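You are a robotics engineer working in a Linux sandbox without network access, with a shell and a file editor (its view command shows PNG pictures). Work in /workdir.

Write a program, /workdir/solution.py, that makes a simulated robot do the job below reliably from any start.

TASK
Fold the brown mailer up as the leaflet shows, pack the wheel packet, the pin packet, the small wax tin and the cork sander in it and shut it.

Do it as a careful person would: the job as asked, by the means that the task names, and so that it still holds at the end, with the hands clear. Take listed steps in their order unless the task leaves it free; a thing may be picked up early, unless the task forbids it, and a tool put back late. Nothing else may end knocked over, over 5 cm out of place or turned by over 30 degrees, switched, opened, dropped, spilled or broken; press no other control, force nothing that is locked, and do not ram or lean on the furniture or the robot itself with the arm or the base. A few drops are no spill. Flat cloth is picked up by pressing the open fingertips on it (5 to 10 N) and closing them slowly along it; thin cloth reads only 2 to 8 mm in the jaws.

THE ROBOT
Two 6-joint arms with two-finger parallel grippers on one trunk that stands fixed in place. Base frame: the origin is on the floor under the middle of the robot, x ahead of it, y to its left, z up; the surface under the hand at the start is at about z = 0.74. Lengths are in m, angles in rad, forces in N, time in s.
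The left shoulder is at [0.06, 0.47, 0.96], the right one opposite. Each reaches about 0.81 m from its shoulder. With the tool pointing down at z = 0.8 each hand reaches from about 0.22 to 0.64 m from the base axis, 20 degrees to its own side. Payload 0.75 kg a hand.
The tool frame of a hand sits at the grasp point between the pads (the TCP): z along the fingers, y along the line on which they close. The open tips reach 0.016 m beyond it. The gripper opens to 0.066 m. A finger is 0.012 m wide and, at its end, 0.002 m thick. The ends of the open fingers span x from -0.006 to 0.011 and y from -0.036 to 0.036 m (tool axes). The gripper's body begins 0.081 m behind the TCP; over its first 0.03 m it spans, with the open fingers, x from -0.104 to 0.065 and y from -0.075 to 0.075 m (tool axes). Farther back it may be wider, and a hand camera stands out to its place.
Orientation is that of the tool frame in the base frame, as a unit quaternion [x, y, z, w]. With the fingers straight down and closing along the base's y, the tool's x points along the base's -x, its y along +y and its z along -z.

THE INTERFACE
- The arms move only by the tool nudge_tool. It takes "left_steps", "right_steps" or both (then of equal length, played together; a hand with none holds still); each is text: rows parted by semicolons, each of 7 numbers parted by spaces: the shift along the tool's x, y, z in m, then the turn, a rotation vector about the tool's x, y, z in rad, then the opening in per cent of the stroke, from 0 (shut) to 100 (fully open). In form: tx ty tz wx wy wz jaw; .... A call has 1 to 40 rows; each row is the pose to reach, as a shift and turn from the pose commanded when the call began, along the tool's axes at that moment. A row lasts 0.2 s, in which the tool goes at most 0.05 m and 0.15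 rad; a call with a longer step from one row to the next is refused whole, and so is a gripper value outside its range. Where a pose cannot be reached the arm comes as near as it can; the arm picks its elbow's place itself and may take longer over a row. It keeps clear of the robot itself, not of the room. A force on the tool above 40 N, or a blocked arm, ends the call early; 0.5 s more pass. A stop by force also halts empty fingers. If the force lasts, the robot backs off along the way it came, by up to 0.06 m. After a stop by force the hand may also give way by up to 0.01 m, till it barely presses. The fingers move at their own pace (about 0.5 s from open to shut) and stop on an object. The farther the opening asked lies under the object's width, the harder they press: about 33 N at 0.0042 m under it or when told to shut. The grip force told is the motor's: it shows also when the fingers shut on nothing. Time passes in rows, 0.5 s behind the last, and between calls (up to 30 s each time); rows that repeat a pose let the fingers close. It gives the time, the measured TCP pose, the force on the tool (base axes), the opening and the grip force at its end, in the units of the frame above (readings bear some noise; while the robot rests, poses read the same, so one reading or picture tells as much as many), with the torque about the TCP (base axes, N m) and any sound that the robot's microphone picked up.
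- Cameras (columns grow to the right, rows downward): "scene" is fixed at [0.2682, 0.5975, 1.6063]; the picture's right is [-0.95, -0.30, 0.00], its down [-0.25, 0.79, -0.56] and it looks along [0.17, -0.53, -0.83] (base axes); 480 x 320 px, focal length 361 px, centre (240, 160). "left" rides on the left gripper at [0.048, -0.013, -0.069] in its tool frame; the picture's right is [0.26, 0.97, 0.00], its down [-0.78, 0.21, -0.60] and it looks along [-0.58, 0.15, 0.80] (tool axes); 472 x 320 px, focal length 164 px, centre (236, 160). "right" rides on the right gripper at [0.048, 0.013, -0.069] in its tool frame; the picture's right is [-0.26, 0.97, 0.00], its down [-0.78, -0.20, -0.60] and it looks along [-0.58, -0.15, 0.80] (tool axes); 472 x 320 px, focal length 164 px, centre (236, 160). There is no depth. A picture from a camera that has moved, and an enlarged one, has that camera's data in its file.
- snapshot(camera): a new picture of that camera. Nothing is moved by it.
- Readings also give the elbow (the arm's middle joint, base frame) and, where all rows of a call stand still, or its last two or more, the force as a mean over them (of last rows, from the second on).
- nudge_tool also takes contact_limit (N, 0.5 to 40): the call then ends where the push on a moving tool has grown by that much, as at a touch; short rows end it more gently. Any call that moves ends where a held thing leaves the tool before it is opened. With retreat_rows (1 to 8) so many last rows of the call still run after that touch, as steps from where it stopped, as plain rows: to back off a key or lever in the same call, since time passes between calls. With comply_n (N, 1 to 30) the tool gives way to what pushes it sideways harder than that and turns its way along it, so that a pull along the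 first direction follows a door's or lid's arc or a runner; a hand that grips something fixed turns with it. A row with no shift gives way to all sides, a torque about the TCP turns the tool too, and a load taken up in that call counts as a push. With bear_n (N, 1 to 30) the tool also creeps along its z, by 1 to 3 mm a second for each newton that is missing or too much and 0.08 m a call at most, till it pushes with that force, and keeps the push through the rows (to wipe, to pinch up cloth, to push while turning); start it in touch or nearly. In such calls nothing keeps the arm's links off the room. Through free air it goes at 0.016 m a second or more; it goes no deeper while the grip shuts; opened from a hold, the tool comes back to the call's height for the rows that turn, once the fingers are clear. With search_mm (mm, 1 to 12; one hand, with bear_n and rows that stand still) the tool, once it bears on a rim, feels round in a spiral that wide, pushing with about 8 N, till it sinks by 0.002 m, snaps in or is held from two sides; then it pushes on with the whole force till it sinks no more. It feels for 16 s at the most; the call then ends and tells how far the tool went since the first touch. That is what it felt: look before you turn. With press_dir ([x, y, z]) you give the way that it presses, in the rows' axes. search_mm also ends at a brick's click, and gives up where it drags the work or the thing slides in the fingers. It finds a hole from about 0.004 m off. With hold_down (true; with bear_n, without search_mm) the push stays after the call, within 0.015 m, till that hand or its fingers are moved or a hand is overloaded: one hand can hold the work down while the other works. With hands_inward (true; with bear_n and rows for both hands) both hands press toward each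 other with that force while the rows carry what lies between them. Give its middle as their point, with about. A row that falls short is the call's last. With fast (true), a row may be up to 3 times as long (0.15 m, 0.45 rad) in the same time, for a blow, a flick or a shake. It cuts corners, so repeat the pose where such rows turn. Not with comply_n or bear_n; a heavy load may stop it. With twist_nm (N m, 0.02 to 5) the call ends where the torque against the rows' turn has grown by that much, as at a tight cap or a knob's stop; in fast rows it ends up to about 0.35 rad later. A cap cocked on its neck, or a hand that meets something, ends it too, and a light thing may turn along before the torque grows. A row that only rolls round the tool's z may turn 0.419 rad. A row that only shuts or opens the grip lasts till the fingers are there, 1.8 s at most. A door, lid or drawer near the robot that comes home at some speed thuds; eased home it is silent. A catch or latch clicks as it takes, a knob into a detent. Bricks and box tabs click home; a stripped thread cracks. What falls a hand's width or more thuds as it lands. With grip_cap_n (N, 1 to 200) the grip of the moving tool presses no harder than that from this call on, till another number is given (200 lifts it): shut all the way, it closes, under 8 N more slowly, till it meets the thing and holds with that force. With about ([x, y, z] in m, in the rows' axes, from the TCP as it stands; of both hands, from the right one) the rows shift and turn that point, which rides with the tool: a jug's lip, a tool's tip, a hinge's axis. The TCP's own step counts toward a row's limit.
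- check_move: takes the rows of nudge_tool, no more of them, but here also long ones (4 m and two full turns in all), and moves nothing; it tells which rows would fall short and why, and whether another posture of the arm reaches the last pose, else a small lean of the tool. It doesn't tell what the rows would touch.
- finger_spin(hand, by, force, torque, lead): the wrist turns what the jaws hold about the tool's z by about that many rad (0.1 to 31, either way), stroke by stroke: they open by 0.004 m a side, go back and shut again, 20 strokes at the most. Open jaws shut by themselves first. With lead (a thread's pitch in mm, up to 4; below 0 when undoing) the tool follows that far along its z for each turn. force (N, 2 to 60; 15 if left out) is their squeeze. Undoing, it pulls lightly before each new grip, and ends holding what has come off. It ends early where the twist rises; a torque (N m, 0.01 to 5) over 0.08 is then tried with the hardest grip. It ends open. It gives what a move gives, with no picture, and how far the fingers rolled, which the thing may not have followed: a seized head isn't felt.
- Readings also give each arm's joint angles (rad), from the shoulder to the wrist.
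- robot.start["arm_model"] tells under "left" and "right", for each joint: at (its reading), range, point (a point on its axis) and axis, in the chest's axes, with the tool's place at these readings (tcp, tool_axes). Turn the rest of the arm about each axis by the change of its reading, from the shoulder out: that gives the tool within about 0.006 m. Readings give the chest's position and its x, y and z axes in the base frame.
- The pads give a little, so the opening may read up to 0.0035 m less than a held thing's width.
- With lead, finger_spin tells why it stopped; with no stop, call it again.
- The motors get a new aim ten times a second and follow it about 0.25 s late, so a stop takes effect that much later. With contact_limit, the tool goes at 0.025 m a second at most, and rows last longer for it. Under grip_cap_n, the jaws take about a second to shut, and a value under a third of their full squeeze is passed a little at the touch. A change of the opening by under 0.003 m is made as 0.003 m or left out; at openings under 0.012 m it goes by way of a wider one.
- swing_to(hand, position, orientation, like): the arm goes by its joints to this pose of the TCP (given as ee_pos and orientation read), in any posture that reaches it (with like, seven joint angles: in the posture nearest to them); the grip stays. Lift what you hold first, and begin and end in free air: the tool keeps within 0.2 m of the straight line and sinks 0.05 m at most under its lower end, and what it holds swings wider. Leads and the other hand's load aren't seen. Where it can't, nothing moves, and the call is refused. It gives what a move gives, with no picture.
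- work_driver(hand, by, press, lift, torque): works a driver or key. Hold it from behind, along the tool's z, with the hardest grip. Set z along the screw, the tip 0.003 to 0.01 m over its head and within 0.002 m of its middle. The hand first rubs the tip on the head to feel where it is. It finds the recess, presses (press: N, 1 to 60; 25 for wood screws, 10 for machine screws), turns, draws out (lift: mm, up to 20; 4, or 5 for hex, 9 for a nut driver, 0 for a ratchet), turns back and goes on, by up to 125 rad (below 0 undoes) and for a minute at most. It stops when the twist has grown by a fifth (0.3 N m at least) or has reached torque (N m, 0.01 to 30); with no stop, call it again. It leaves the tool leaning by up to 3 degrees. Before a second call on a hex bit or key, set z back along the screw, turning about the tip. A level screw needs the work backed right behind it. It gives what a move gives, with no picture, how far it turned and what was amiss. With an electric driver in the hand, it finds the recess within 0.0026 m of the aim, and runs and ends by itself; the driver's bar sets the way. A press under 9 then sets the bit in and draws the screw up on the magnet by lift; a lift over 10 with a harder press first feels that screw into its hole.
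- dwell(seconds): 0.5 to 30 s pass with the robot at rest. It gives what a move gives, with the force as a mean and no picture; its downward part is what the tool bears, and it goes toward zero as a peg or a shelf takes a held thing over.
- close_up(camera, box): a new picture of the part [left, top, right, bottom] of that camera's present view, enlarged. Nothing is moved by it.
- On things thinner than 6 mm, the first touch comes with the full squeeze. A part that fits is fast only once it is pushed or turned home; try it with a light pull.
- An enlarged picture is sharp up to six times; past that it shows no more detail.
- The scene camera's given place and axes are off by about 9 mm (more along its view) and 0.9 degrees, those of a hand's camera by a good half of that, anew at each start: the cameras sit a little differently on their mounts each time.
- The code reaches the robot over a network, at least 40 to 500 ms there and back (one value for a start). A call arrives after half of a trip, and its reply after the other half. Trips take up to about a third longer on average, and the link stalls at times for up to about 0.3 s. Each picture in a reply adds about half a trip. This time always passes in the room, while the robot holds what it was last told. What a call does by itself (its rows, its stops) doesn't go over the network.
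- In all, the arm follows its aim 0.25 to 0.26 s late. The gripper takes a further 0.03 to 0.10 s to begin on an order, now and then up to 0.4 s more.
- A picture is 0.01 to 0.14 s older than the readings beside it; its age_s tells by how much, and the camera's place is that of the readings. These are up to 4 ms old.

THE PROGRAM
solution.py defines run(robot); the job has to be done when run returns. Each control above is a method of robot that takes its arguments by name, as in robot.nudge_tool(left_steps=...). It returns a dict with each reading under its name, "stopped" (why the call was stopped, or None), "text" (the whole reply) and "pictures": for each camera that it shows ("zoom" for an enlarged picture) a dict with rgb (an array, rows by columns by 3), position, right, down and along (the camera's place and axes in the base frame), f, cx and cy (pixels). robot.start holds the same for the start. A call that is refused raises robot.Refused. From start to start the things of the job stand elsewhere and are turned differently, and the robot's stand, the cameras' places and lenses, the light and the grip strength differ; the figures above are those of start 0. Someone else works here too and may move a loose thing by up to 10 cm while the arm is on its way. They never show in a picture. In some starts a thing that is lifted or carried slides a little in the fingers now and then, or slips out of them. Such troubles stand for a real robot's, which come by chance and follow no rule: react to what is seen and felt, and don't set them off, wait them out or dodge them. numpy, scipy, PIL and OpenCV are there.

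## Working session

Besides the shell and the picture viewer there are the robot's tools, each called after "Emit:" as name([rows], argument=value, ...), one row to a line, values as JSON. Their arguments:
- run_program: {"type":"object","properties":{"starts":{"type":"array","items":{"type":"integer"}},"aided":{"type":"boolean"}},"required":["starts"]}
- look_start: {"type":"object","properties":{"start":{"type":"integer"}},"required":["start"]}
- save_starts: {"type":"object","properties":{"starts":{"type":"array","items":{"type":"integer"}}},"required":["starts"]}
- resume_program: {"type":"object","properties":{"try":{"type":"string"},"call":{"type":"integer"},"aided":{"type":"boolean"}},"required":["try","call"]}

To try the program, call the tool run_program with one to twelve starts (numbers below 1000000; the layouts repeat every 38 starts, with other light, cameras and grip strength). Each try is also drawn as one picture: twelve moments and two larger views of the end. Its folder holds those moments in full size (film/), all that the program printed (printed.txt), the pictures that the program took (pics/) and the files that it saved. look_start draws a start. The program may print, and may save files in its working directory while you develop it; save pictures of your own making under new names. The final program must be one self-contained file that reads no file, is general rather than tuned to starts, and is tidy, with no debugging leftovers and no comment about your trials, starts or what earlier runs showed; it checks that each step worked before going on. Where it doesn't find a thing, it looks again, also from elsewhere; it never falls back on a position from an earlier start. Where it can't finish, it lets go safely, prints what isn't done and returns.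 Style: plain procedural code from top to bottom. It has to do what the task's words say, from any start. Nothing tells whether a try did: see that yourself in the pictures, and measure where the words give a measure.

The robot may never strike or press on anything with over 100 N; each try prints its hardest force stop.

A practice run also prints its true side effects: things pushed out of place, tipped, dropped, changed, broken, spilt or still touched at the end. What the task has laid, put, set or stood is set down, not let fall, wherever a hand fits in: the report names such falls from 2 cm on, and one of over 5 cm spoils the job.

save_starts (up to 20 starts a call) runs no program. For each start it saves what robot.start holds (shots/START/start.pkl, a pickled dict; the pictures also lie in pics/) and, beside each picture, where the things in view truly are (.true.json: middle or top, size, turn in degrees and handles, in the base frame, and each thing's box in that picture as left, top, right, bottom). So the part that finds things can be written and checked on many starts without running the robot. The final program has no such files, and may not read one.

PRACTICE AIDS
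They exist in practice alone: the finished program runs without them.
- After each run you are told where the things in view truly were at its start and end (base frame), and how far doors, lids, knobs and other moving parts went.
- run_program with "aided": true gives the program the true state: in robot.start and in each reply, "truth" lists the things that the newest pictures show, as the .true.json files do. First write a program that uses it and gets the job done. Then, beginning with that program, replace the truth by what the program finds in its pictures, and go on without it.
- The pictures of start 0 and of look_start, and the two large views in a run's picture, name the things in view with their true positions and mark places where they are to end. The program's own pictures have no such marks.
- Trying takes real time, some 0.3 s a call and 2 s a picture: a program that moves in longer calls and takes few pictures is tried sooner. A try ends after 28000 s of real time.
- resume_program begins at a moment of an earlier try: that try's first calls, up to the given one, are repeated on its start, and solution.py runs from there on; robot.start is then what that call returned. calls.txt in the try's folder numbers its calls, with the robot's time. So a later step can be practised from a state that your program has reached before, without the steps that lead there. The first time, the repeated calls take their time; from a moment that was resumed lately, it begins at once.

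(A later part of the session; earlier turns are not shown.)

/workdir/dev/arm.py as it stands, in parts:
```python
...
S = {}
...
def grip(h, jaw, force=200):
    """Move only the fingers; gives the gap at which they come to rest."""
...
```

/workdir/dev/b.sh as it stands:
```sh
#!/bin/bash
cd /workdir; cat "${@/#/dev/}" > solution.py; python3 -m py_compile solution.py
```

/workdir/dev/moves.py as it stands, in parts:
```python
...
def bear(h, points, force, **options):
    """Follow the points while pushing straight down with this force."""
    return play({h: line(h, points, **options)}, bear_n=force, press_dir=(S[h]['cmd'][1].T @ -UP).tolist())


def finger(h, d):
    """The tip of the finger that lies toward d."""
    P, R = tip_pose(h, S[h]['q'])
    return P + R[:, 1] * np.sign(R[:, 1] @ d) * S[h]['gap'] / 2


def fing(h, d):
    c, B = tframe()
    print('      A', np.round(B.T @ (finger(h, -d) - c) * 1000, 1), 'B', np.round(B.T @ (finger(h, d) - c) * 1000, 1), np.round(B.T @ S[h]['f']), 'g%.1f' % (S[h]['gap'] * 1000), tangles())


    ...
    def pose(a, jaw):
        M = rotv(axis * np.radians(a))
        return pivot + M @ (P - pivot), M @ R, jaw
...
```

```bash
cd /workdir; ls dev; wc -l dev/*.py
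```

```text
arm.py
b.sh
base.py
clear.py
dbg.py
exp.py
exph.py
flatfit.py
head.py
kin.py
ld.py
mock.py
model.py
moves.py
o.sh
plot.py
sheet.py
top.py
x.sh
  174 dev/arm.py
  139 dev/base.py
   38 dev/clear.py
   32 dev/dbg.py
   25 dev/exp.py
   33 dev/exph.py
   73 dev/flatfit.py
   24 dev/head.py
   51 dev/kin.py
    5 dev/ld.py
   58 dev/mock.py
   46 dev/model.py
  132 dev/moves.py
   15 dev/plot.py
   16 dev/sheet.py
   14 dev/top.py
  875 total
```

```bash
cd /workdir/dev; cat head.py kin.py arm.py model.py
```

```text
import numpy as np
import cv2
from scipy.ndimage import map_coordinates
from scipy.spatial.transform import Rotation as Rot


def unit(v):
    v = np.asarray(v, float)
    return v / np.linalg.norm(v)


def rotv(v):
    return cv2.Rodrigues(np.asarray(v, float).reshape(3, 1))[0]


def turn_of(R):
    return Rot.from_matrix(R).as_rotvec()


def frame(z, y):
    """Tool axes with the fingers along z, closing as nearly as may be along y."""
    z = unit(z)
    y = unit(np.asarray(y, float) - z * np.dot(y, z))
    return np.column_stack([np.cross(y, z), y, z])


SIDE = {'left': 1, 'right': -1}
UPPER, FORE, HAND, BEND = 0.3059, 0.2999, 0.1999, 0.1962


def shoulder(h):
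    return np.array([0.06, 0.47 * SIDE[h], 0.96])


def joints(h, p, R, flip=False):
    """Joint angles (six) for a TCP pose, or None when the wrist is out of reach."""
    w = p - HAND * R[:, 2] - shoulder(h)
    d = np.linalg.norm(w)
    if not 0.1 < d < UPPER + FORE - 0.001:
        return None
    az = np.arctan2(w[1], w[0])
    line = np.arctan2(np.hypot(w[0], w[1]), w[2])
    upper = line - np.arccos((UPPER ** 2 + d * d - FORE ** 2) / (2 * UPPER * d))
    fore = line + np.arccos((FORE ** 2 + d * d - UPPER ** 2) / (2 * FORE * d))
    M = (rotv([0, 0, az]) @ rotv([0, fore, 0])).T @ R
    s = -1 if flip else 1
    roll = np.arctan2(s * M[1, 2], s * M[0, 2])
    pitch = s * np.arccos(np.clip(M[2, 2], -1, 1))
    spin = np.arctan2(s * M[2, 1], -s * M[2, 0])
    k = -SIDE[h]
    return np.array([k * az, upper - BEND, fore - upper + BEND, k * roll, pitch, k * spin])


def pose_of(h, q):
    k = -SIDE[h]
    A = rotv([0, 0, k * q[0]])
    F = A @ rotv([0, q[1] + q[2], 0])
    R = F @ rotv([0, 0, k * q[3]]) @ rotv([0, q[4], 0]) @ rotv([0, 0, k * q[5]])
    return shoulder(h) + UPPER * (A @ rotv([0, q[1] + BEND, 0]))[:, 2] + FORE * F[:, 2] + HAND * R[:, 2], R


def jacobian(h, q):
    """Rows: TCP shift and turn (base axes) for a turn of each joint."""
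    p, R = pose_of(h, q)
    J = np.zeros((6, 6))
    for j in range(6):
        p1, R1 = pose_of(h, q + 1e-6 * np.eye(6)[j])
        M = R1 @ R.T
        J[:, j] = np.r_[p1 - p, M[2, 1], M[0, 2], M[1, 0]] / 1e-6
    return J


def weight(q):
    """Gravity's moment on the shoulder, in kg m."""
    return 0.741 * np.sin(q[1] + BEND) + 0.453 * np.sin(q[1] + q[2]) + 0.09 * np.sin(q[1] + q[2] + q[4] * np.cos(q[3]))


TIP = np.array([0.0025, 0, 0.016])
UP = np.array([0, 0, 1.0])
STIFF = np.array([250.0, 265, 227, 30, 100, 30])
S = {}


class Trouble(Exception):
    pass


def note_readings(r):
    for h in SIDE:
        if h + '_ee_pos' in r:
            a = S[h]
            a['p'] = np.array(r[h + '_ee_pos'])
            a['R'] = Rot.from_quat(r[h + '_orientation']).as_matrix()
            a['q'] = np.delete(r[h + '_joint angles'], 2)
            a['q'][:3] += np.linalg.lstsq(jacobian(h, a['q'])[:3, :3], a['p'] - pose_of(h, a['q'])[0], rcond=0.05)[0]
            a['f'] = np.array(r.get(h + '_mean force', r[h + '_ft_force']))
            a['gap'] = r[h + '_finger_gap']
    return r


def call(name, **args):
    return note_readings(getattr(S['robot'], name)(**args))


def tip_pose(h, q):
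    """Where the fingertips truly are at these joint readings."""
    p, R = pose_of(h, q + S[h]['off'])
    return p + R @ TIP + S[h]['bias'], R


def tip(h):
    return tip_pose(h, S[h]['q'])[0]


def aim(h):
    return tip_pose(h, S[h]['want'])


def reading_for(h, P, R):
    q = joints(h, P - R @ TIP - S[h]['bias'], R)
    return None if q is None else q - S[h]['off']


def lag(h, q, way):
    """How far the command must lead each joint as it moves this way (-1 to 1) against its friction."""
    g = weight(q)
    friction = np.array([0.003, 0.003 + 0.019 * g, 0.007, 0.003, 0.005, 0.003])
    trim = S[h]['trim']
    return way * friction + np.array([0, 0.0 - 0.026 * g, -0.004, 0, 0, 0]) + np.where(way > 0, trim[0], trim[1]) * np.abs(way)


def settle(h):
    """Command the pose that the arm reads, so that the command is known again."""
    a = S[h]
    a['cmd'] = a['p'], a['R']
    call('swing_to', hand=h, position=a['p'].tolist(), orientation=Rot.from_matrix(a['R']).as_quat().tolist())
    a['want'] = a['q'].copy()


def begin(robot):
    S['robot'] = robot
    for h in SIDE:
        S[h] = dict(off=np.zeros(6), mount=np.zeros(6), way=np.zeros(6), trim=np.zeros((2, 6)), push=np.zeros(3), bias=np.zeros(3))
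    note_readings(robot.start)
    call('dwell', seconds=0.5)
    for h in SIDE:
        settle(h)
        S[h]['jaw'] = min(100.0, round(S[h]['gap'] / 0.066 * 100 + 0.4))


def line(h, points, step=0.03, turn=0.1):
    """Joint rows that take the fingertips straight through points, each (place, axes, opening)."""
    p, R = aim(h)
    rows = []
    for p1, R1, jaw in points:
        w = turn_of(R.T @ R1)
        n = max(1, int(np.ceil(max(np.linalg.norm(p1 - p) / step, np.linalg.norm(w) / turn) - 1e-6)))
        for k in range(1, n + 1):
            q = reading_for(h, p + (p1 - p) * k / n, R @ rotv(w * k / n))
            if q is None:
                raise Trouble('the %s arm cannot reach %s' % (h, np.round(p1, 3)))
            rows.append((q, jaw))
        p, R = p1, R1
    return rows


def sweep(h, q1, jaw, q0=None):
    """Joint rows that turn all joints evenly to q1."""
    q0 = S[h]['want'] if q0 is None else q0
    n = int(max(np.abs(q1 - q0).max() / 0.1, np.abs((q1 - q0)[[1, 2, 4]].sum()) / 0.1,
                np.linalg.norm(pose_of(h, q1)[0] - pose_of(h, q0)[0]) / 0.035)) + 1
    return [(q0 + (q1 - q0) * k / n, jaw) for k in range(1, n + 1)]


def play(rows, push=None, learn=False, **options):
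    """Play joint rows of one or both arms; push is the force that a hand is to exert from now on."""
    n = max(len(v) for v in rows.values())
    poses = {}
    for h, v in rows.items():
        a = S[h]
        a['push'] = np.asarray((push or {}).get(h, np.zeros(3)), float)
        last, poses[h] = a['q'], []
        for q, jaw in v + [v[-1]] * (n - len(v)):
            a['way'] = np.clip(a['way'] + (q - last) / 0.0015, -1, 1)
            lead = lag(h, q, a['way'])
            if a['push'].any():
                lead = lead + jacobian(h, q)[:3].T @ a['push'] / STIFF
            poses[h].append(pose_of(h, q + lead) + (jaw,))
            last = q
    steps = {h: [] for h in rows}
    for k in range(n):
        before = {h: steps[h][-1] if k else S[h]['cmd'] for h in rows}
        w = {h: turn_of(before[h][1].T @ poses[h][k][1]) for h in rows}
        m = int(max(max(np.linalg.norm(poses[h][k][0] - before[h][0]) / 0.048, np.linalg.norm(w[h]) / 0.145) for h in rows)) + 1
        for h in rows:
            p, R = before[h][:2]
            steps[h] += [(p + (poses[h][k][0] - p) * i / m, R @ rotv(w[h] * i / m), poses[h][k][2]) for i in range(1, m + 1)]
    start = {h: S[h]['q'] for h in rows}
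    k = 0
    while k < len(steps[h]):
        end = min(k + 40, len(steps[h]))
        for h in rows:
            while any(np.linalg.norm(turn_of(S[h]['cmd'][1].T @ R)) > 2.8 for _, R, _ in steps[h][k:end]):
                end -= 1
        text = {}
        for h in rows:
            p0, R0 = S[h]['cmd']
            text[h + '_steps'] = ';'.join(' '.join('%.6f' % x for x in [*(R0.T @ (p - p0)), *turn_of(R0.T @ R), jaw])
                                          for p, R, jaw in steps[h][k:end])
            S[h]['cmd'], S[h]['jaw'] = steps[h][end - 1][:2], steps[h][end - 1][2]
        r = call('nudge_tool', **text, **options)
        if r['stopped'] or 'out of reach' in r['text']:
            for h in rows:
                a = S[h]
                a['cmd'], a['want'], a['way'] = (a['p'], a['R']), a['q'].copy(), np.zeros(6)
            print('move cut short:', r['stopped'] or r['text'][r['text'].index('out of reach'):].split('\n')[0])
            return False
        k = end
    for h, v in rows.items():
        a = S[h]
        a['want'] = v[-1][0]
        if learn:
            moved = (np.abs(a['way']) > 0.99) & ((a['q'] - start[h]) * a['way'] > 0.004)
            miss = np.clip(a['want'] - a['q'], -0.01, 0.01) * moved
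            a['trim'] += 0.6 * np.array([miss * (a['way'] > 0), miss * (a['way'] < 0)])
    return True


def go(h, P, R=None, jaw=None, step=0.03, turn=0.1, push=None, **options):
    point = np.asarray(P, float), aim(h)[1] if R is None else R, S[h]['jaw'] if jaw is None else jaw
    return play({h: line(h, [point], step, turn)}, push=None if push is None else {h: push}, **options)


def swing(h, P, R, jaw=None):
    q = reading_for(h, np.asarray(P, float), R)
    if q is None:
        raise Trouble('the %s arm cannot reach %s' % (h, np.round(P, 3)))
    return play({h: sweep(h, q, S[h]['jaw'] if jaw is None else jaw)}, learn=True)


def grip(h, jaw, force=200):
    """Move only the fingers; gives the gap at which they come to rest."""
    S[h]['jaw'] = jaw
    for _ in range(4):
        gap = S[h]['gap']
        call('nudge_tool', **{h + '_steps': '0 0 0 0 0 0 %.1f' % jaw}, grip_cap_n=force)
        if abs(S[h]['gap'] - gap) < 0.001 or abs(S[h]['gap'] - 0.00066 * jaw) < 0.001:
            break
    return S[h]['gap']


# The blank, in mm: u to the right, v toward the lid. Each panel: parent, a point on its crease, crease direction, outline.
CARD = 3.0
TABLE = 0.74


def mirrored(half):
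    return half + [(-u, v) for u, v in half[::-1]]


PANELS = {
    'base': (None, None, None, mirrored([(93.3, -56.5), (93.3, 56.5)])),
    'front': ('base', (0, -56.5), (-1, 0), mirrored([(4.2, -104.6), (8.8, -108.6), (11, -114.8), (89.9, -114.8), (89.9, -56.5)])),
    'back': ('base', (0, 56.5), (1, 0), mirrored([(89.9, 56.5), (89.9, 114.4)])),
    'lid': ('back', (0, 114.4), (1, 0), mirrored([(82.2, 114.4), (82.2, 224.6)])),
    'flap': ('lid', (0, 224.3), (1, 0), mirrored([(77.3, 224.6), (77.2, 254.2), (75.5, 262.9), (70.7, 270.4), (62.7, 275.2), (55, 276.7)])),
}
EAR = [(89.9, 59.6), (137.8, 59.7), (141.8, 63.7), (141.8, 96.7), (117.6, 110.6), (89.9, 112.5)]
for tag, sign in (('R', 1), ('L', -1)):
    for name, parent, crease, outline in (
            ('outer', 'base', 93.3, [(93.3, -56.9), (99, -57.8), (151.3, -57.8), (151.3, 57.8), (99, 57.8), (93.3, 56.9)]),
            ('top', 'outer' + tag, 151.3, [(151.3, -53.7), (158, -53.5), (158, 53.5), (151.3, 53.7)]),
            ('inner', 'top' + tag, 158, [(158, -53.5), (213.5, -50.6), (213.5, 50.6), (158, 53.5)]),
            ('earF', 'front', 89.9, [(u, -v) for u, v in EAR[::-1]]),
            ('earB', 'back', 89.9, EAR),
            ('wing', 'lid', 81.9, [(82.2, 117.5), (91.2, 119), (98.8, 123), (106.5, 129.3), (114.6, 138.8), (123.3, 150.9),
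                                   (130.4, 163.7), (130.4, 200.8), (82.2, 217.6)])):
        PANELS[name + tag] = (parent, (sign * crease, 0), (0, -sign), [(sign * u, v) for u, v in outline[::sign]])
SLOTS = [[(a * 84.2, b * 17.8), (a * 84.2, b * 41.4), (a * 88.9, b * 41.4), (a * 88.9, b * 17.8)][::a * b] for a in (1, -1) for b in (1, -1)]


def fold(angles):
    """Each panel's rotation and offset in the mailer's frame, for crease angles in degrees."""
    out = {}
    for name, (parent, at, axis, _) in PANELS.items():
        if parent is None:
            out[name] = np.eye(3), np.zeros(3)
            continue
        R0, t0 = out[parent]
        c, s = np.cos(np.radians(angles.get(name, 0))), np.sin(np.radians(angles.get(name, 0)))
        x, y = axis
        R = np.array([[c + x * x * (1 - c), 0, y * s], [0, c + y * y * (1 - c), -x * s], [-y * s, x * s, c]])
        p = np.array([at[0], at[1], CARD / 2])
        out[name] = R0 @ R, t0 + R0 @ (p - R @ p)
    return out
```

```bash
cd /workdir/dev; cat dbg.py exph.py moves.py exp.py; cat x.sh o.sh
```

```text
# ---- development helpers ----
import pickle
np.set_printoptions(precision=4, suppress=True, linewidth=160)
LOG=[]; TR={}; SEEN=[]
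OUT=open('out.txt','w')
def print(*a):
    OUT.write(' '.join(str(x) for x in a)+'\n'); OUT.flush()
SHORT={'front wall':'front','back wall':'back','lid':'lid','tuck flap':'flap'}
for _s,_t in(('left','L'),('right','R')):
    SHORT.update({_s+' outer wall':'outer'+_t,_s+' wall top':'top'+_t,_s+' inner wall':'inner'+_t,_s+' front ear':'earF'+_t,_s+' back ear':'earB'+_t,_s+' lid wing':'wing'+_t})
def _truth(r):
    if 'truth' in r:
        SEEN.clear()
        for t in r['truth']:
            n=t['name'].replace('brown mailer ',''); n=SHORT.get(n,n); TR[n]=t; SEEN.append(n)
def call(name, **args):
    r=note_readings(getattr(S['robot'], name)(**args)); _truth(r); S['t']=r.get('t',S.get('t',0))
    r['state']={h:{k:np.copy(S[h][k]) for k in('off','mount','way','q','want') if k in S[h]} for h in SIDE}
    LOG.append((name,args,r))
    for l in r['text'].split('\n'):
        if 'sound' in l or 'click' in l or 'heard' in l: print('   SOUND',l)
    return r
def save(): pickle.dump(LOG,open('log.pkl','wb'))
def tangles(names=None):
    return ' '.join('%s=%.0f'%(n,TR[n]['now']) for n in sorted(SEEN) if 'now' in TR[n] and (abs(TR[n]['now'])>.7 if names is None else n in names))
def tframe():
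    m=TR['brown mailer']; return np.array([m['centre'][0],m['centre'][1],.74]),rotv([0,0,np.radians(m['yaw'])])
def rep(tag,h='left'):
    m=TR.get('brown mailer'); B=S['B']
    print('#%d'%len(LOG),tag,h[0],np.round(B.T@(tip(h)-S['c'])*1000,1),'F',np.round(B.T@S[h]['f']),'g%.1f'%(S[h]['gap']*1000),*(['| box',np.round(B.T@(np.array(m['centre'])-S['c'])*1000),m['yaw'],m['tilt'],tangles()] if m else []))


def W(u,v,z): return S['c']+S['B']@np.array([u,v,z])/1000
def D(u,v,z): return S['B']@np.array([u,v,z],float)
def tl(d,t):
    t=np.radians(t); return unit(D(d[0],d[1],0))*np.sin(t)-np.array([0,0,np.cos(t)])
def best(h,p,z,y):
    c=[]
    for s in (1,-1):
        R=frame(z,s*np.asarray(y)); q=reading_for(h,p,R)
        if q is not None: c.append((abs(q[5]),s,R))
    return min(c)[2]
def radial(h,P,t,spin=0):
    d=P-shoulder(h); d[2]=0; d=unit(d); t=np.radians(t)
    return frame(d*np.sin(t)-np.array([0,0,np.cos(t)]),np.cross([0,0,1],d))@rotv([0,0,spin])
def project(pic, P):
    d = np.asarray(P) - pic['position']
    z = d @ pic['along']
    return np.stack([pic['cx'] + pic['f'] * (d @ pic['right']) / z, pic['cy'] + pic['f'] * (d @ pic['down']) / z], -1)
def snap(c): return call('snapshot', camera=c)['pictures'][c]
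def zoom(c, box): return call('close_up', camera=c, box=[float(b) for b in box])['pictures']['zoom']
def scenezoom(P, half=45):
    c = np.clip(project(S['scene'], P), [half, half / 1.5], [480 - half, 320 - half / 1.5])
    return zoom('scene', [c[0] - half, c[1] - half / 1.5, c[0] + half, c[1] + half / 1.5])
def setup(robot):
    robot_is_mock='G' in vars(robot); S['mock']=robot_is_mock
    _truth(robot.start); begin(robot)
    S['scene']=robot.start['pictures']['scene'] if 'scene' in robot.start['pictures'] else snap('scene')
    S['c'],S['B']=tframe()
    S['left']['off']=np.radians([2.2,1.5,-1.6,-7.1,1.9,1.0]); S['right']['off']=np.radians([-.5,-.9,1.6,1.8,-1.6,.6])
    S['left']['bias'][2]=.0022; S['right']['bias'][2]=-.0019
def locate():
    if not S['mock']: S['c'],S['B']=tframe()


def land(h, P, above=0.006, force=6):
    """Lower the fingertips onto whatever lies at P until they press lightly."""
    go(h, P + UP * (above + 0.012), step=0.015, learn=True)
    go(h, P + UP * above, step=0.006, learn=True)
    free = S[h]['f'][2]
    for z in np.arange(above - 0.0015, -0.012, -0.0015):
        go(h, P + UP * z)
        if S[h]['f'][2] - free > force:
            return
    raise Trouble('the %s hand felt nothing where the mailer should lie' % h)


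def bear(h, points, force, **options):
    """Follow the points while pushing straight down with this force."""
    return play({h: line(h, points, **options)}, bear_n=force, press_dir=(S[h]['cmd'][1].T @ -UP).tolist())


def finger(h, d):
    """The tip of the finger that lies toward d."""
    P, R = tip_pose(h, S[h]['q'])
    return P + R[:, 1] * np.sign(R[:, 1] @ d) * S[h]['gap'] / 2


def fing(h, d):
    c, B = tframe()
    print('      A', np.round(B.T @ (finger(h, -d) - c) * 1000, 1), 'B', np.round(B.T @ (finger(h, d) - c) * 1000, 1), np.round(B.T @ S[h]['f']), 'g%.1f' % (S[h]['gap'] * 1000), tangles())


def pinch_roll(edge, inward, span, roll=46, h='left', lump=None, clear=3, cap=6):
    """Raise a flat panel: one finger presses just behind its crease, the other takes its edge, and the hand rolls."""
    d = D(*inward, 0)
    axis = np.cross(UP, d)
    half = min(span + clear, 66) / 2000
    wide, shut = half / 0.00033, (span - 18) / 0.66
    P = W(*edge, CARD) + d * (half - clear / 1000)
    R = best(h, P, -UP, d)
    if lump is not None and R[:, 0] @ D(*lump, 0) > 0: R = R @ rotv([0, 0, np.pi])
    pivot = P + d * half
    def pose(a, jaw):
        M = rotv(axis * np.radians(a))
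        return pivot + M @ (P - pivot), M @ R, jaw
    P0, R0, _ = pose(-5, wide)
    swing(h, P0 + UP * 0.08, R0, wide); grip(h, wide, cap)
    land(h, P0 + UP * 0.003, force=4)
    pivot, P = pivot + aim(h)[0] - P0, P + aim(h)[0] - P0
    low = 1
    for a in np.arange(-5, 2, 0.5):
        bear(h, [pose(a, wide)] * 2, 12)
        A, B = finger(h, -d)[2], finger(h, d)[2]
        low = min(low, A)
        if B - A < (0.0038 if A > low + 0.0002 else 0.0030):
            break
    fing(h, d)
    bear(h, [pose(a, shut)] * 6, 14); fing(h, d)
    bear(h, [pose(a + k / 2, shut) for k in range(1, 15)], 14); fing(h, d)
    held = S[h]['gap'] > span / 1000 - 0.007 or S['mock']
    if held:
        bear(h, [pose(b, shut) for b in np.arange(a + 8, 30, 1.5)], 14); fing(h, d)
        bear(h, [pose(b, shut) for b in np.linspace(30, roll, 10)], 10); fing(h, d)
    go(h, aim(h)[0] + UP * 0.05 + d * 0.01, step=0.015); settle(h); rep('off')
    return held


def panel_pose(hold, angles, back=0, gap=0):
    """The hand on a panel (name, place, heading, side), turned back about the fingertip on the panel's outer face."""
    panel, at, heading, sign = hold
    M, t = fold(angles)[panel]
    normal, z, back = S['B'] @ M[:, 2], S['B'] @ M @ unit([*heading, 0]), np.radians(back)
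    y, z = np.cos(back) * normal - np.sin(back) * z, np.cos(back) * z + np.sin(back) * normal
    P = W(*(M @ [*at, CARD / 2] + t))
    if gap:
        P = P - normal * 0.0015 + y * gap / 2000
    return P, frame(z, sign * y), min(100, gap / 0.66)


def between(a, b, step=4):
    """Crease angles on the way from a to b."""
    n = int(max(abs(b.get(k, 0) - a.get(k, 0)) for k in {**a, **b}) / step) + 1
    return [{k: a.get(k, 0) + (b.get(k, 0) - a.get(k, 0)) * i / n for k in {**a, **b}} for i in range(1, n + 1)]


def take(hold, angles, gap=56, h='left', back=0.03):
    P, R, _ = panel_pose(hold, angles)
    swing(h, P - R[:, 2] * back + UP * 0.06, R, gap / 0.66)
    go(h, P - R[:, 2] * back, step=0.01, learn=True)
    go(h, P, step=0.006); rep('at edge')
    grip(h, 0, 25); rep('gripped')
    if not 0.001 < S[h]['gap'] < 0.008: raise Trouble('missed')


def bend(hold, path, h='left'):
    for a, b in zip(path, path[1:]):
        play({h: line(h, [panel_pose(hold, c) for c in between(a, b)])}); rep('bend')


def over_poses(hold, crease, last, out):
    poses = [panel_pose(hold, {crease: last + a}, back, gap) for a, back, gap in
             ((5, 13, 13), (10, 31, 18), (16, 50, 26), (22, 65, 32), (29, 77, 34), (36, 88, 34), (180 - last, 98, 34), (186 - last, 104, 34))]
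    R = poses[-1][1]
    for a, tilt, gap in ((178, 0, 20), (170, 5, 8), (150, 22, 8), (130, 40, 8), (110, 50, 8), (90, 50, 8), (75, 50, 8)):
        M = rotv(np.cross(UP, out) * np.radians(tilt)) @ R
        P = panel_pose(hold, {crease: a}, 0, 1e-3)[0]
        poses.append((P + M[:, 1] * hold[3] * gap / 2000, M, gap / 0.66))
    return poses


def press_over(hold, crease, last, out, h='left'):
    """Fold a gripped panel flat over its crease, so that it springs back upright."""
    for pose in over_poses(hold, crease, last, out):
        go(h, *pose, turn=0.06, step=0.004); rep('press')
    go(h, aim(h)[0] + UP * 0.04 + out * 0.05); rep('off')


def carry(c1, yaw1, h='left', **options):
    """Move the hand so that the mailer, held by it, comes to this place and heading."""
    P, R = aim(h)
    c0, B0 = S['c'], S['B']
    c1 = np.array([*c1, TABLE])
    turn = turn_of(rotv([0, 0, np.radians(yaw1)]) @ B0.T)
    points = [(c0 + (c1 - c0) * s + rotv(turn * s) @ (P - c0), rotv(turn * s) @ R, S[h]['jaw']) for s in np.linspace(0, 1, 9)[1:]]
    play({h: line(h, points, step=0.01, turn=0.05)}, **options)
    S['c'], S['B'] = c1, rotv(turn) @ B0


def drag(at, c1, yaw1, h='left'):
    P = W(*at, 3)
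    swing(h, P + UP * 0.08, best(h, P, -UP, D(0, 1, 0)), 100)
    land(h, P, force=4); rep('on')
    carry(c1, yaw1, bear_n=6); rep('dragged')
    go(h, aim(h)[0] + UP * 0.06); settle(h)
def lift(e,d,span,c=3):
    for _ in range(3):
        ok=pinch_roll(e,d,span,clear=c); locate()
        if ok: break
def pic(): scenezoom(W(0,0,30),70)
def wall(name,ear,sv,place=None):
    lift((-141.8,sv*80),(1,0),59)
    hold=(ear,(-122,sv*90),(1,-sv),sv*1)
    if panel_pose(hold,{name:90})[1][2,0]<0: hold=hold[:3]+(-hold[3],)
    take(hold,{ear:50}); pic()
    bend(hold,[{ear:50},{name:30,ear:35},{name:50,ear:15},{name:70},{name:90}])
    if place: carry(*place); rep('carried')
    pic()
    bend(hold,[{name:90},{name:133}]); pic()
    press_over(hold,name,133,D(-1,0,0)); locate(); pic()
def run(robot):
    setup(robot)
    try:
        swing('right',np.array([.35,-.35,.9]),radial('right',np.array([.35,-.35,.9]),0))
        drag((-186,0),(.31,.22),-80); locate()
        wall('back','earBL',1,((.385,.33),-90))
        drag((-186,0),(.44,.31),-108); locate()
        wall('front','earFL',-1)
    finally:
        save()
#!/bin/bash
cd /workdir; dev/b.sh head.py kin.py arm.py model.py dbg.py exph.py moves.py exp.py && python3 dev/mock.py ${1:-36}
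cd /workdir; cat $(ls -d runs/* | tail -1)/out.txt | cut -c1-${1:-170}
```

Emit:
run_program(starts=[36], aided=true)

```text
start 36: the program crashed; ended at 112 s after 81 calls; force stops 0; side effects: none; picture: runs/032_start36/film.png
truly, at the start (base frame, m): brown mailer middle [0.33, 0.13, 0.741], turned -84.0 degrees; wheel packet middle [0.423, -0.206, 0.765], turned -6.0 degrees; brown mailer inside top [0.334, 0.13, 0.743], turned -84.0 degrees; pin packet middle [0.421, -0.278, 0.765], turned 7.0 degrees; small wax tin middle [0.329, -0.206, 0.765], turned -90.0 degrees; cork sander middle [0.329, -0.278, 0.765], turned -12.0 degrees; goods board middle [0.375, -0.24, 0.748], turned -90.0 degrees; brown mailer right outer wall middle [0.343, 0.008, 0.741], turned to -0.0 degrees (shut 90.0, open 0.0); brown mailer right back ear middle [0.426, 0.024, 0.741], turned to 0.0 degrees (shut 90.0, open 0.0); brown mailer back wall middle [0.416, 0.139, 0.741], turned to -0.0 degrees (shut 90.0, open 0.0); brown mailer right wall top middle [0.346, -0.024, 0.741], turned to 0.0 degrees (shut 90.0, open 0.0); brown mailer right front ear middle [0.258, 0.007, 0.741], turned to -0.0 degrees (shut 90.0, open 0.0); brown mailer front wall middle [0.246, 0.121, 0.741], turned to 0.0 degrees (shut 90.0, open 0.0); brown mailer right inner wall middle [0.35, -0.056, 0.741], turned to 0.0 degrees (shut 90.0, open 0.0); brown mailer right lid wing middle [0.51, 0.045, 0.741], turned to 0.0 degrees (shut 90.0, open 0.0); brown mailer lid middle [0.499, 0.147, 0.741], turned to -0.0 degrees (shut 90.0, open 0.0)
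truly, at the end (base frame, m): brown mailer middle [0.316, 0.173, 0.742], turned -87.0 degrees; wheel packet middle [0.423, -0.206, 0.765], turned -6.0 degrees; brown mailer inside top [0.32, 0.173, 0.743], turned -87.0 degrees; pin packet middle [0.421, -0.278, 0.765], turned 7.0 degrees; small wax tin middle [0.329, -0.206, 0.765], turned -90.0 degrees; cork sander middle [0.329, -0.278, 0.765], turned -12.0 degrees; brown mailer left back ear middle [0.394, 0.292, 0.742], turned to 0.0 degrees (shut 90.0, open 0.0); brown mailer left lid wing middle [0.481, 0.285, 0.742], turned to 0.2 degrees (shut 90.0, open 0.0); brown mailer left outer wall middle [0.309, 0.295, 0.742], turned to 0.1 degrees (shut 90.0, open 0.0); brown mailer left wall top middle [0.308, 0.327, 0.742], turned to -0.2 degrees (shut 90.0, open 0.0); brown mailer back wall middle [0.401, 0.177, 0.741], turned to 0.0 degrees (shut 90.0, open 0.0); brown mailer left inner wall middle [0.306, 0.359, 0.742], turned to 0.2 degrees (shut 90.0, open 0.0); brown mailer lid middle [0.485, 0.182, 0.742], turned to 0.0 degrees (shut 90.0, open 0.0); brown mailer tuck flap middle [0.565, 0.186, 0.742], turned to -0.0 degrees (shut 90.0, open 0.0); brown mailer left front ear middle [0.226, 0.283, 0.742], turned to 0.0 degrees (shut 90.0, open 0.0); goods board middle [0.375, -0.24, 0.748], turned -90.0 degrees
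truly, parts that move: brown mailer right outer wall turns from 90 (shut) to 0 (open) degrees: -0 at the start, -0 to -0 on the way, -0 at the end; brown mailer right back ear turns from 90 (shut) to 0 (open) degrees: 0 at the start, 0 to 0 on the way, 0 at the end; brown mailer back wall turns from 90 (shut) to 0 (open) degrees: -0 at the start, -0 to 0.1 on the way, 0 at the end; brown mailer right wall top turns from 90 (shut) to 0 (open) degrees: 0 at the start, 0 to 0 on the way, 0 at the end; brown mailer right front ear turns from 90 (shut) to 0 (open) degrees: -0 at the start, -0 to -0 on the way, -0 at the end; brown mailer front wall turns from 90 (shut) to 0 (open) degrees: 0 at the start, 0 to 0.1 on the way, 0.1 at the end; brown mailer right inner wall turns from 90 (shut) to 0 (open) degrees: 0 at the start, 0 to 0 on the way, 0 at the end; brown mailer right lid wing turns from 90 (shut) to 0 (open) degrees: 0 at the start, 0 to 0 on the way, 0 at the end
Traceback (most recent call last):
  File "solution.py", line 513, in run
    wall('back','earBL',1,((.385,.33),-90))
    ~~~~^^^^^^^^^^^^^^^^^^^^^^^^^^^^^^^^^^^
  File "solution.py", line 502, in wall
    take(hold,{ear:50}); pic()
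    ~~~~^^^^^^^^^^^^^^^
  File "solution.py", line 450, in take
    if not 0.001 < S[h]['gap'] < 0.008: raise Trouble('missed')
                                        ^^^^^^^^^^^^^^^^^^^^^^^
<run_path>.Trouble: missed
```

```bash
cd /workdir; dev/o.sh 170
```

```text
#13 on l [-185.5   -0.     2.5] F [-1. -0. 12.] g65.9 | box [0. 0. 2.] -84.0 0 
#14 dragged l [-177.6    9.3    3.7] F [ 7.  5. 11.] g65.7 | box [15.  0.  2.] -83.0 0 
      A [-143.8   81.2   -1.1] B [-81.8  81.2   1.8] [-3. -4.  3.] g62.0 
      A [-144.9   81.    -0.2] B [-102.3   81.7    2.1] [-1. -2.  0.] g42.7 
      A [-141.2   82.9    3.5] B [-101.4   83.9    1.5] [-2. -2. 16.] g39.9 
#36 off l [-105.3   78.3   43.6] F [-0.  1.  2.] g39.8 | box [11.  1.  2.] -84.0 0 
      A [-143.7   81.1   -1.1] B [-81.4  81.5   2.2] [-4. -4. 11.] g62.4 
      A [-144.3   82.7   -1.5] B [-102.5   83.4    1.2] [-5. -9. 17.] g41.9 
      A [-143.7   82.9    4. ] B [-102.5   83.7    1.7] [-3. -5. 16.] g41.3 
#56 off l [-102.5   78.7   43.9] F [-0.  0.  2.] g41.6 | box [12. -1.  2.] -85.0 0 
      A [-145.    80.8   -1.2] B [-82.8  81.3   1.9] [-5. -8. 11.] g62.2 
      A [-143.5   81.3    0.1] B [-101.    82.2    2.5] [-2. -3.  1.] g42.6 
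      A [-143.4   80.2    3.8] B [-101.1   81.8    1.6] [-2. -2. 15.] g42.3 
#76 off l [-103.8   78.7   43.3] F [1. 0. 2.] g42.6 | box [10.  1.  2.] -87.0 0 
#80 at edge l [-111.8   92.5   27.9] F [ 1.  6. -4.] g55.6 | box [0. 0. 2.] -87.0 0 
#81 gripped l [-111.5   91.5   27.7] F [ 1.  7. -4.] g0.0 | box [0. 0. 2.] -87.0 0 
```

View /workdir/runs/032_start36/film.png

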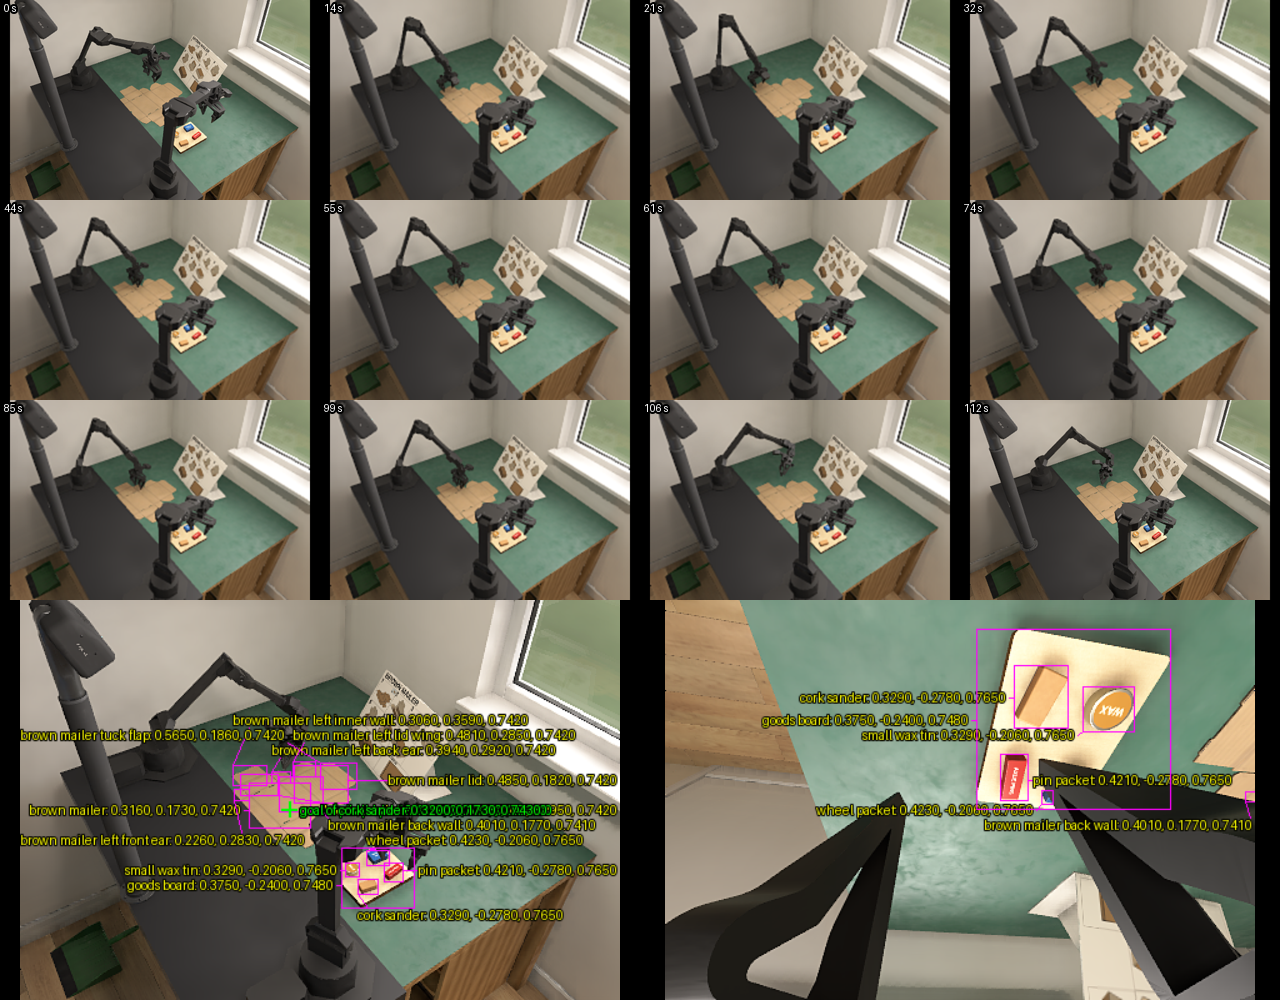

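```bash
cd /workdir/dev; python3 - <<'E'
s=open('moves.py').read()
a=s.index("    low = 1\n"); b=s.index("    held = S[h]['gap']")
s=s[:a]+'''    def rest(a, force=12):
        bear(h, [pose(a, wide)] * 3, force); fing(h, d)
        return finger(h, -d)[2], finger(h, d)[2]
    table = rest(-5)[0]
    A, card = rest(0.5)
    a = 0.5
    for _ in range(4):
        B = finger(h, d)[2]
        miss = (finger(h, -d)[2] - table) - (B - card) - over
        if abs(miss) < 0.00025: break
        a -= 0.8 * np.degrees(miss / (2 * half))
        rest(a, 14)
    grip(h, shut, cap); fing(h, d)
    bear(h, [pose(a + k / 2, shut) for k in range(1, 15)], 14); fing(h, d)
'''+s[b:]
s=s.replace("clear=3, cap=6)","clear=3, cap=5, over=0.0007)")
open('moves.py','w').write(s)
E
./x.sh
```

```text
ok 36 125 calls 202 s
```

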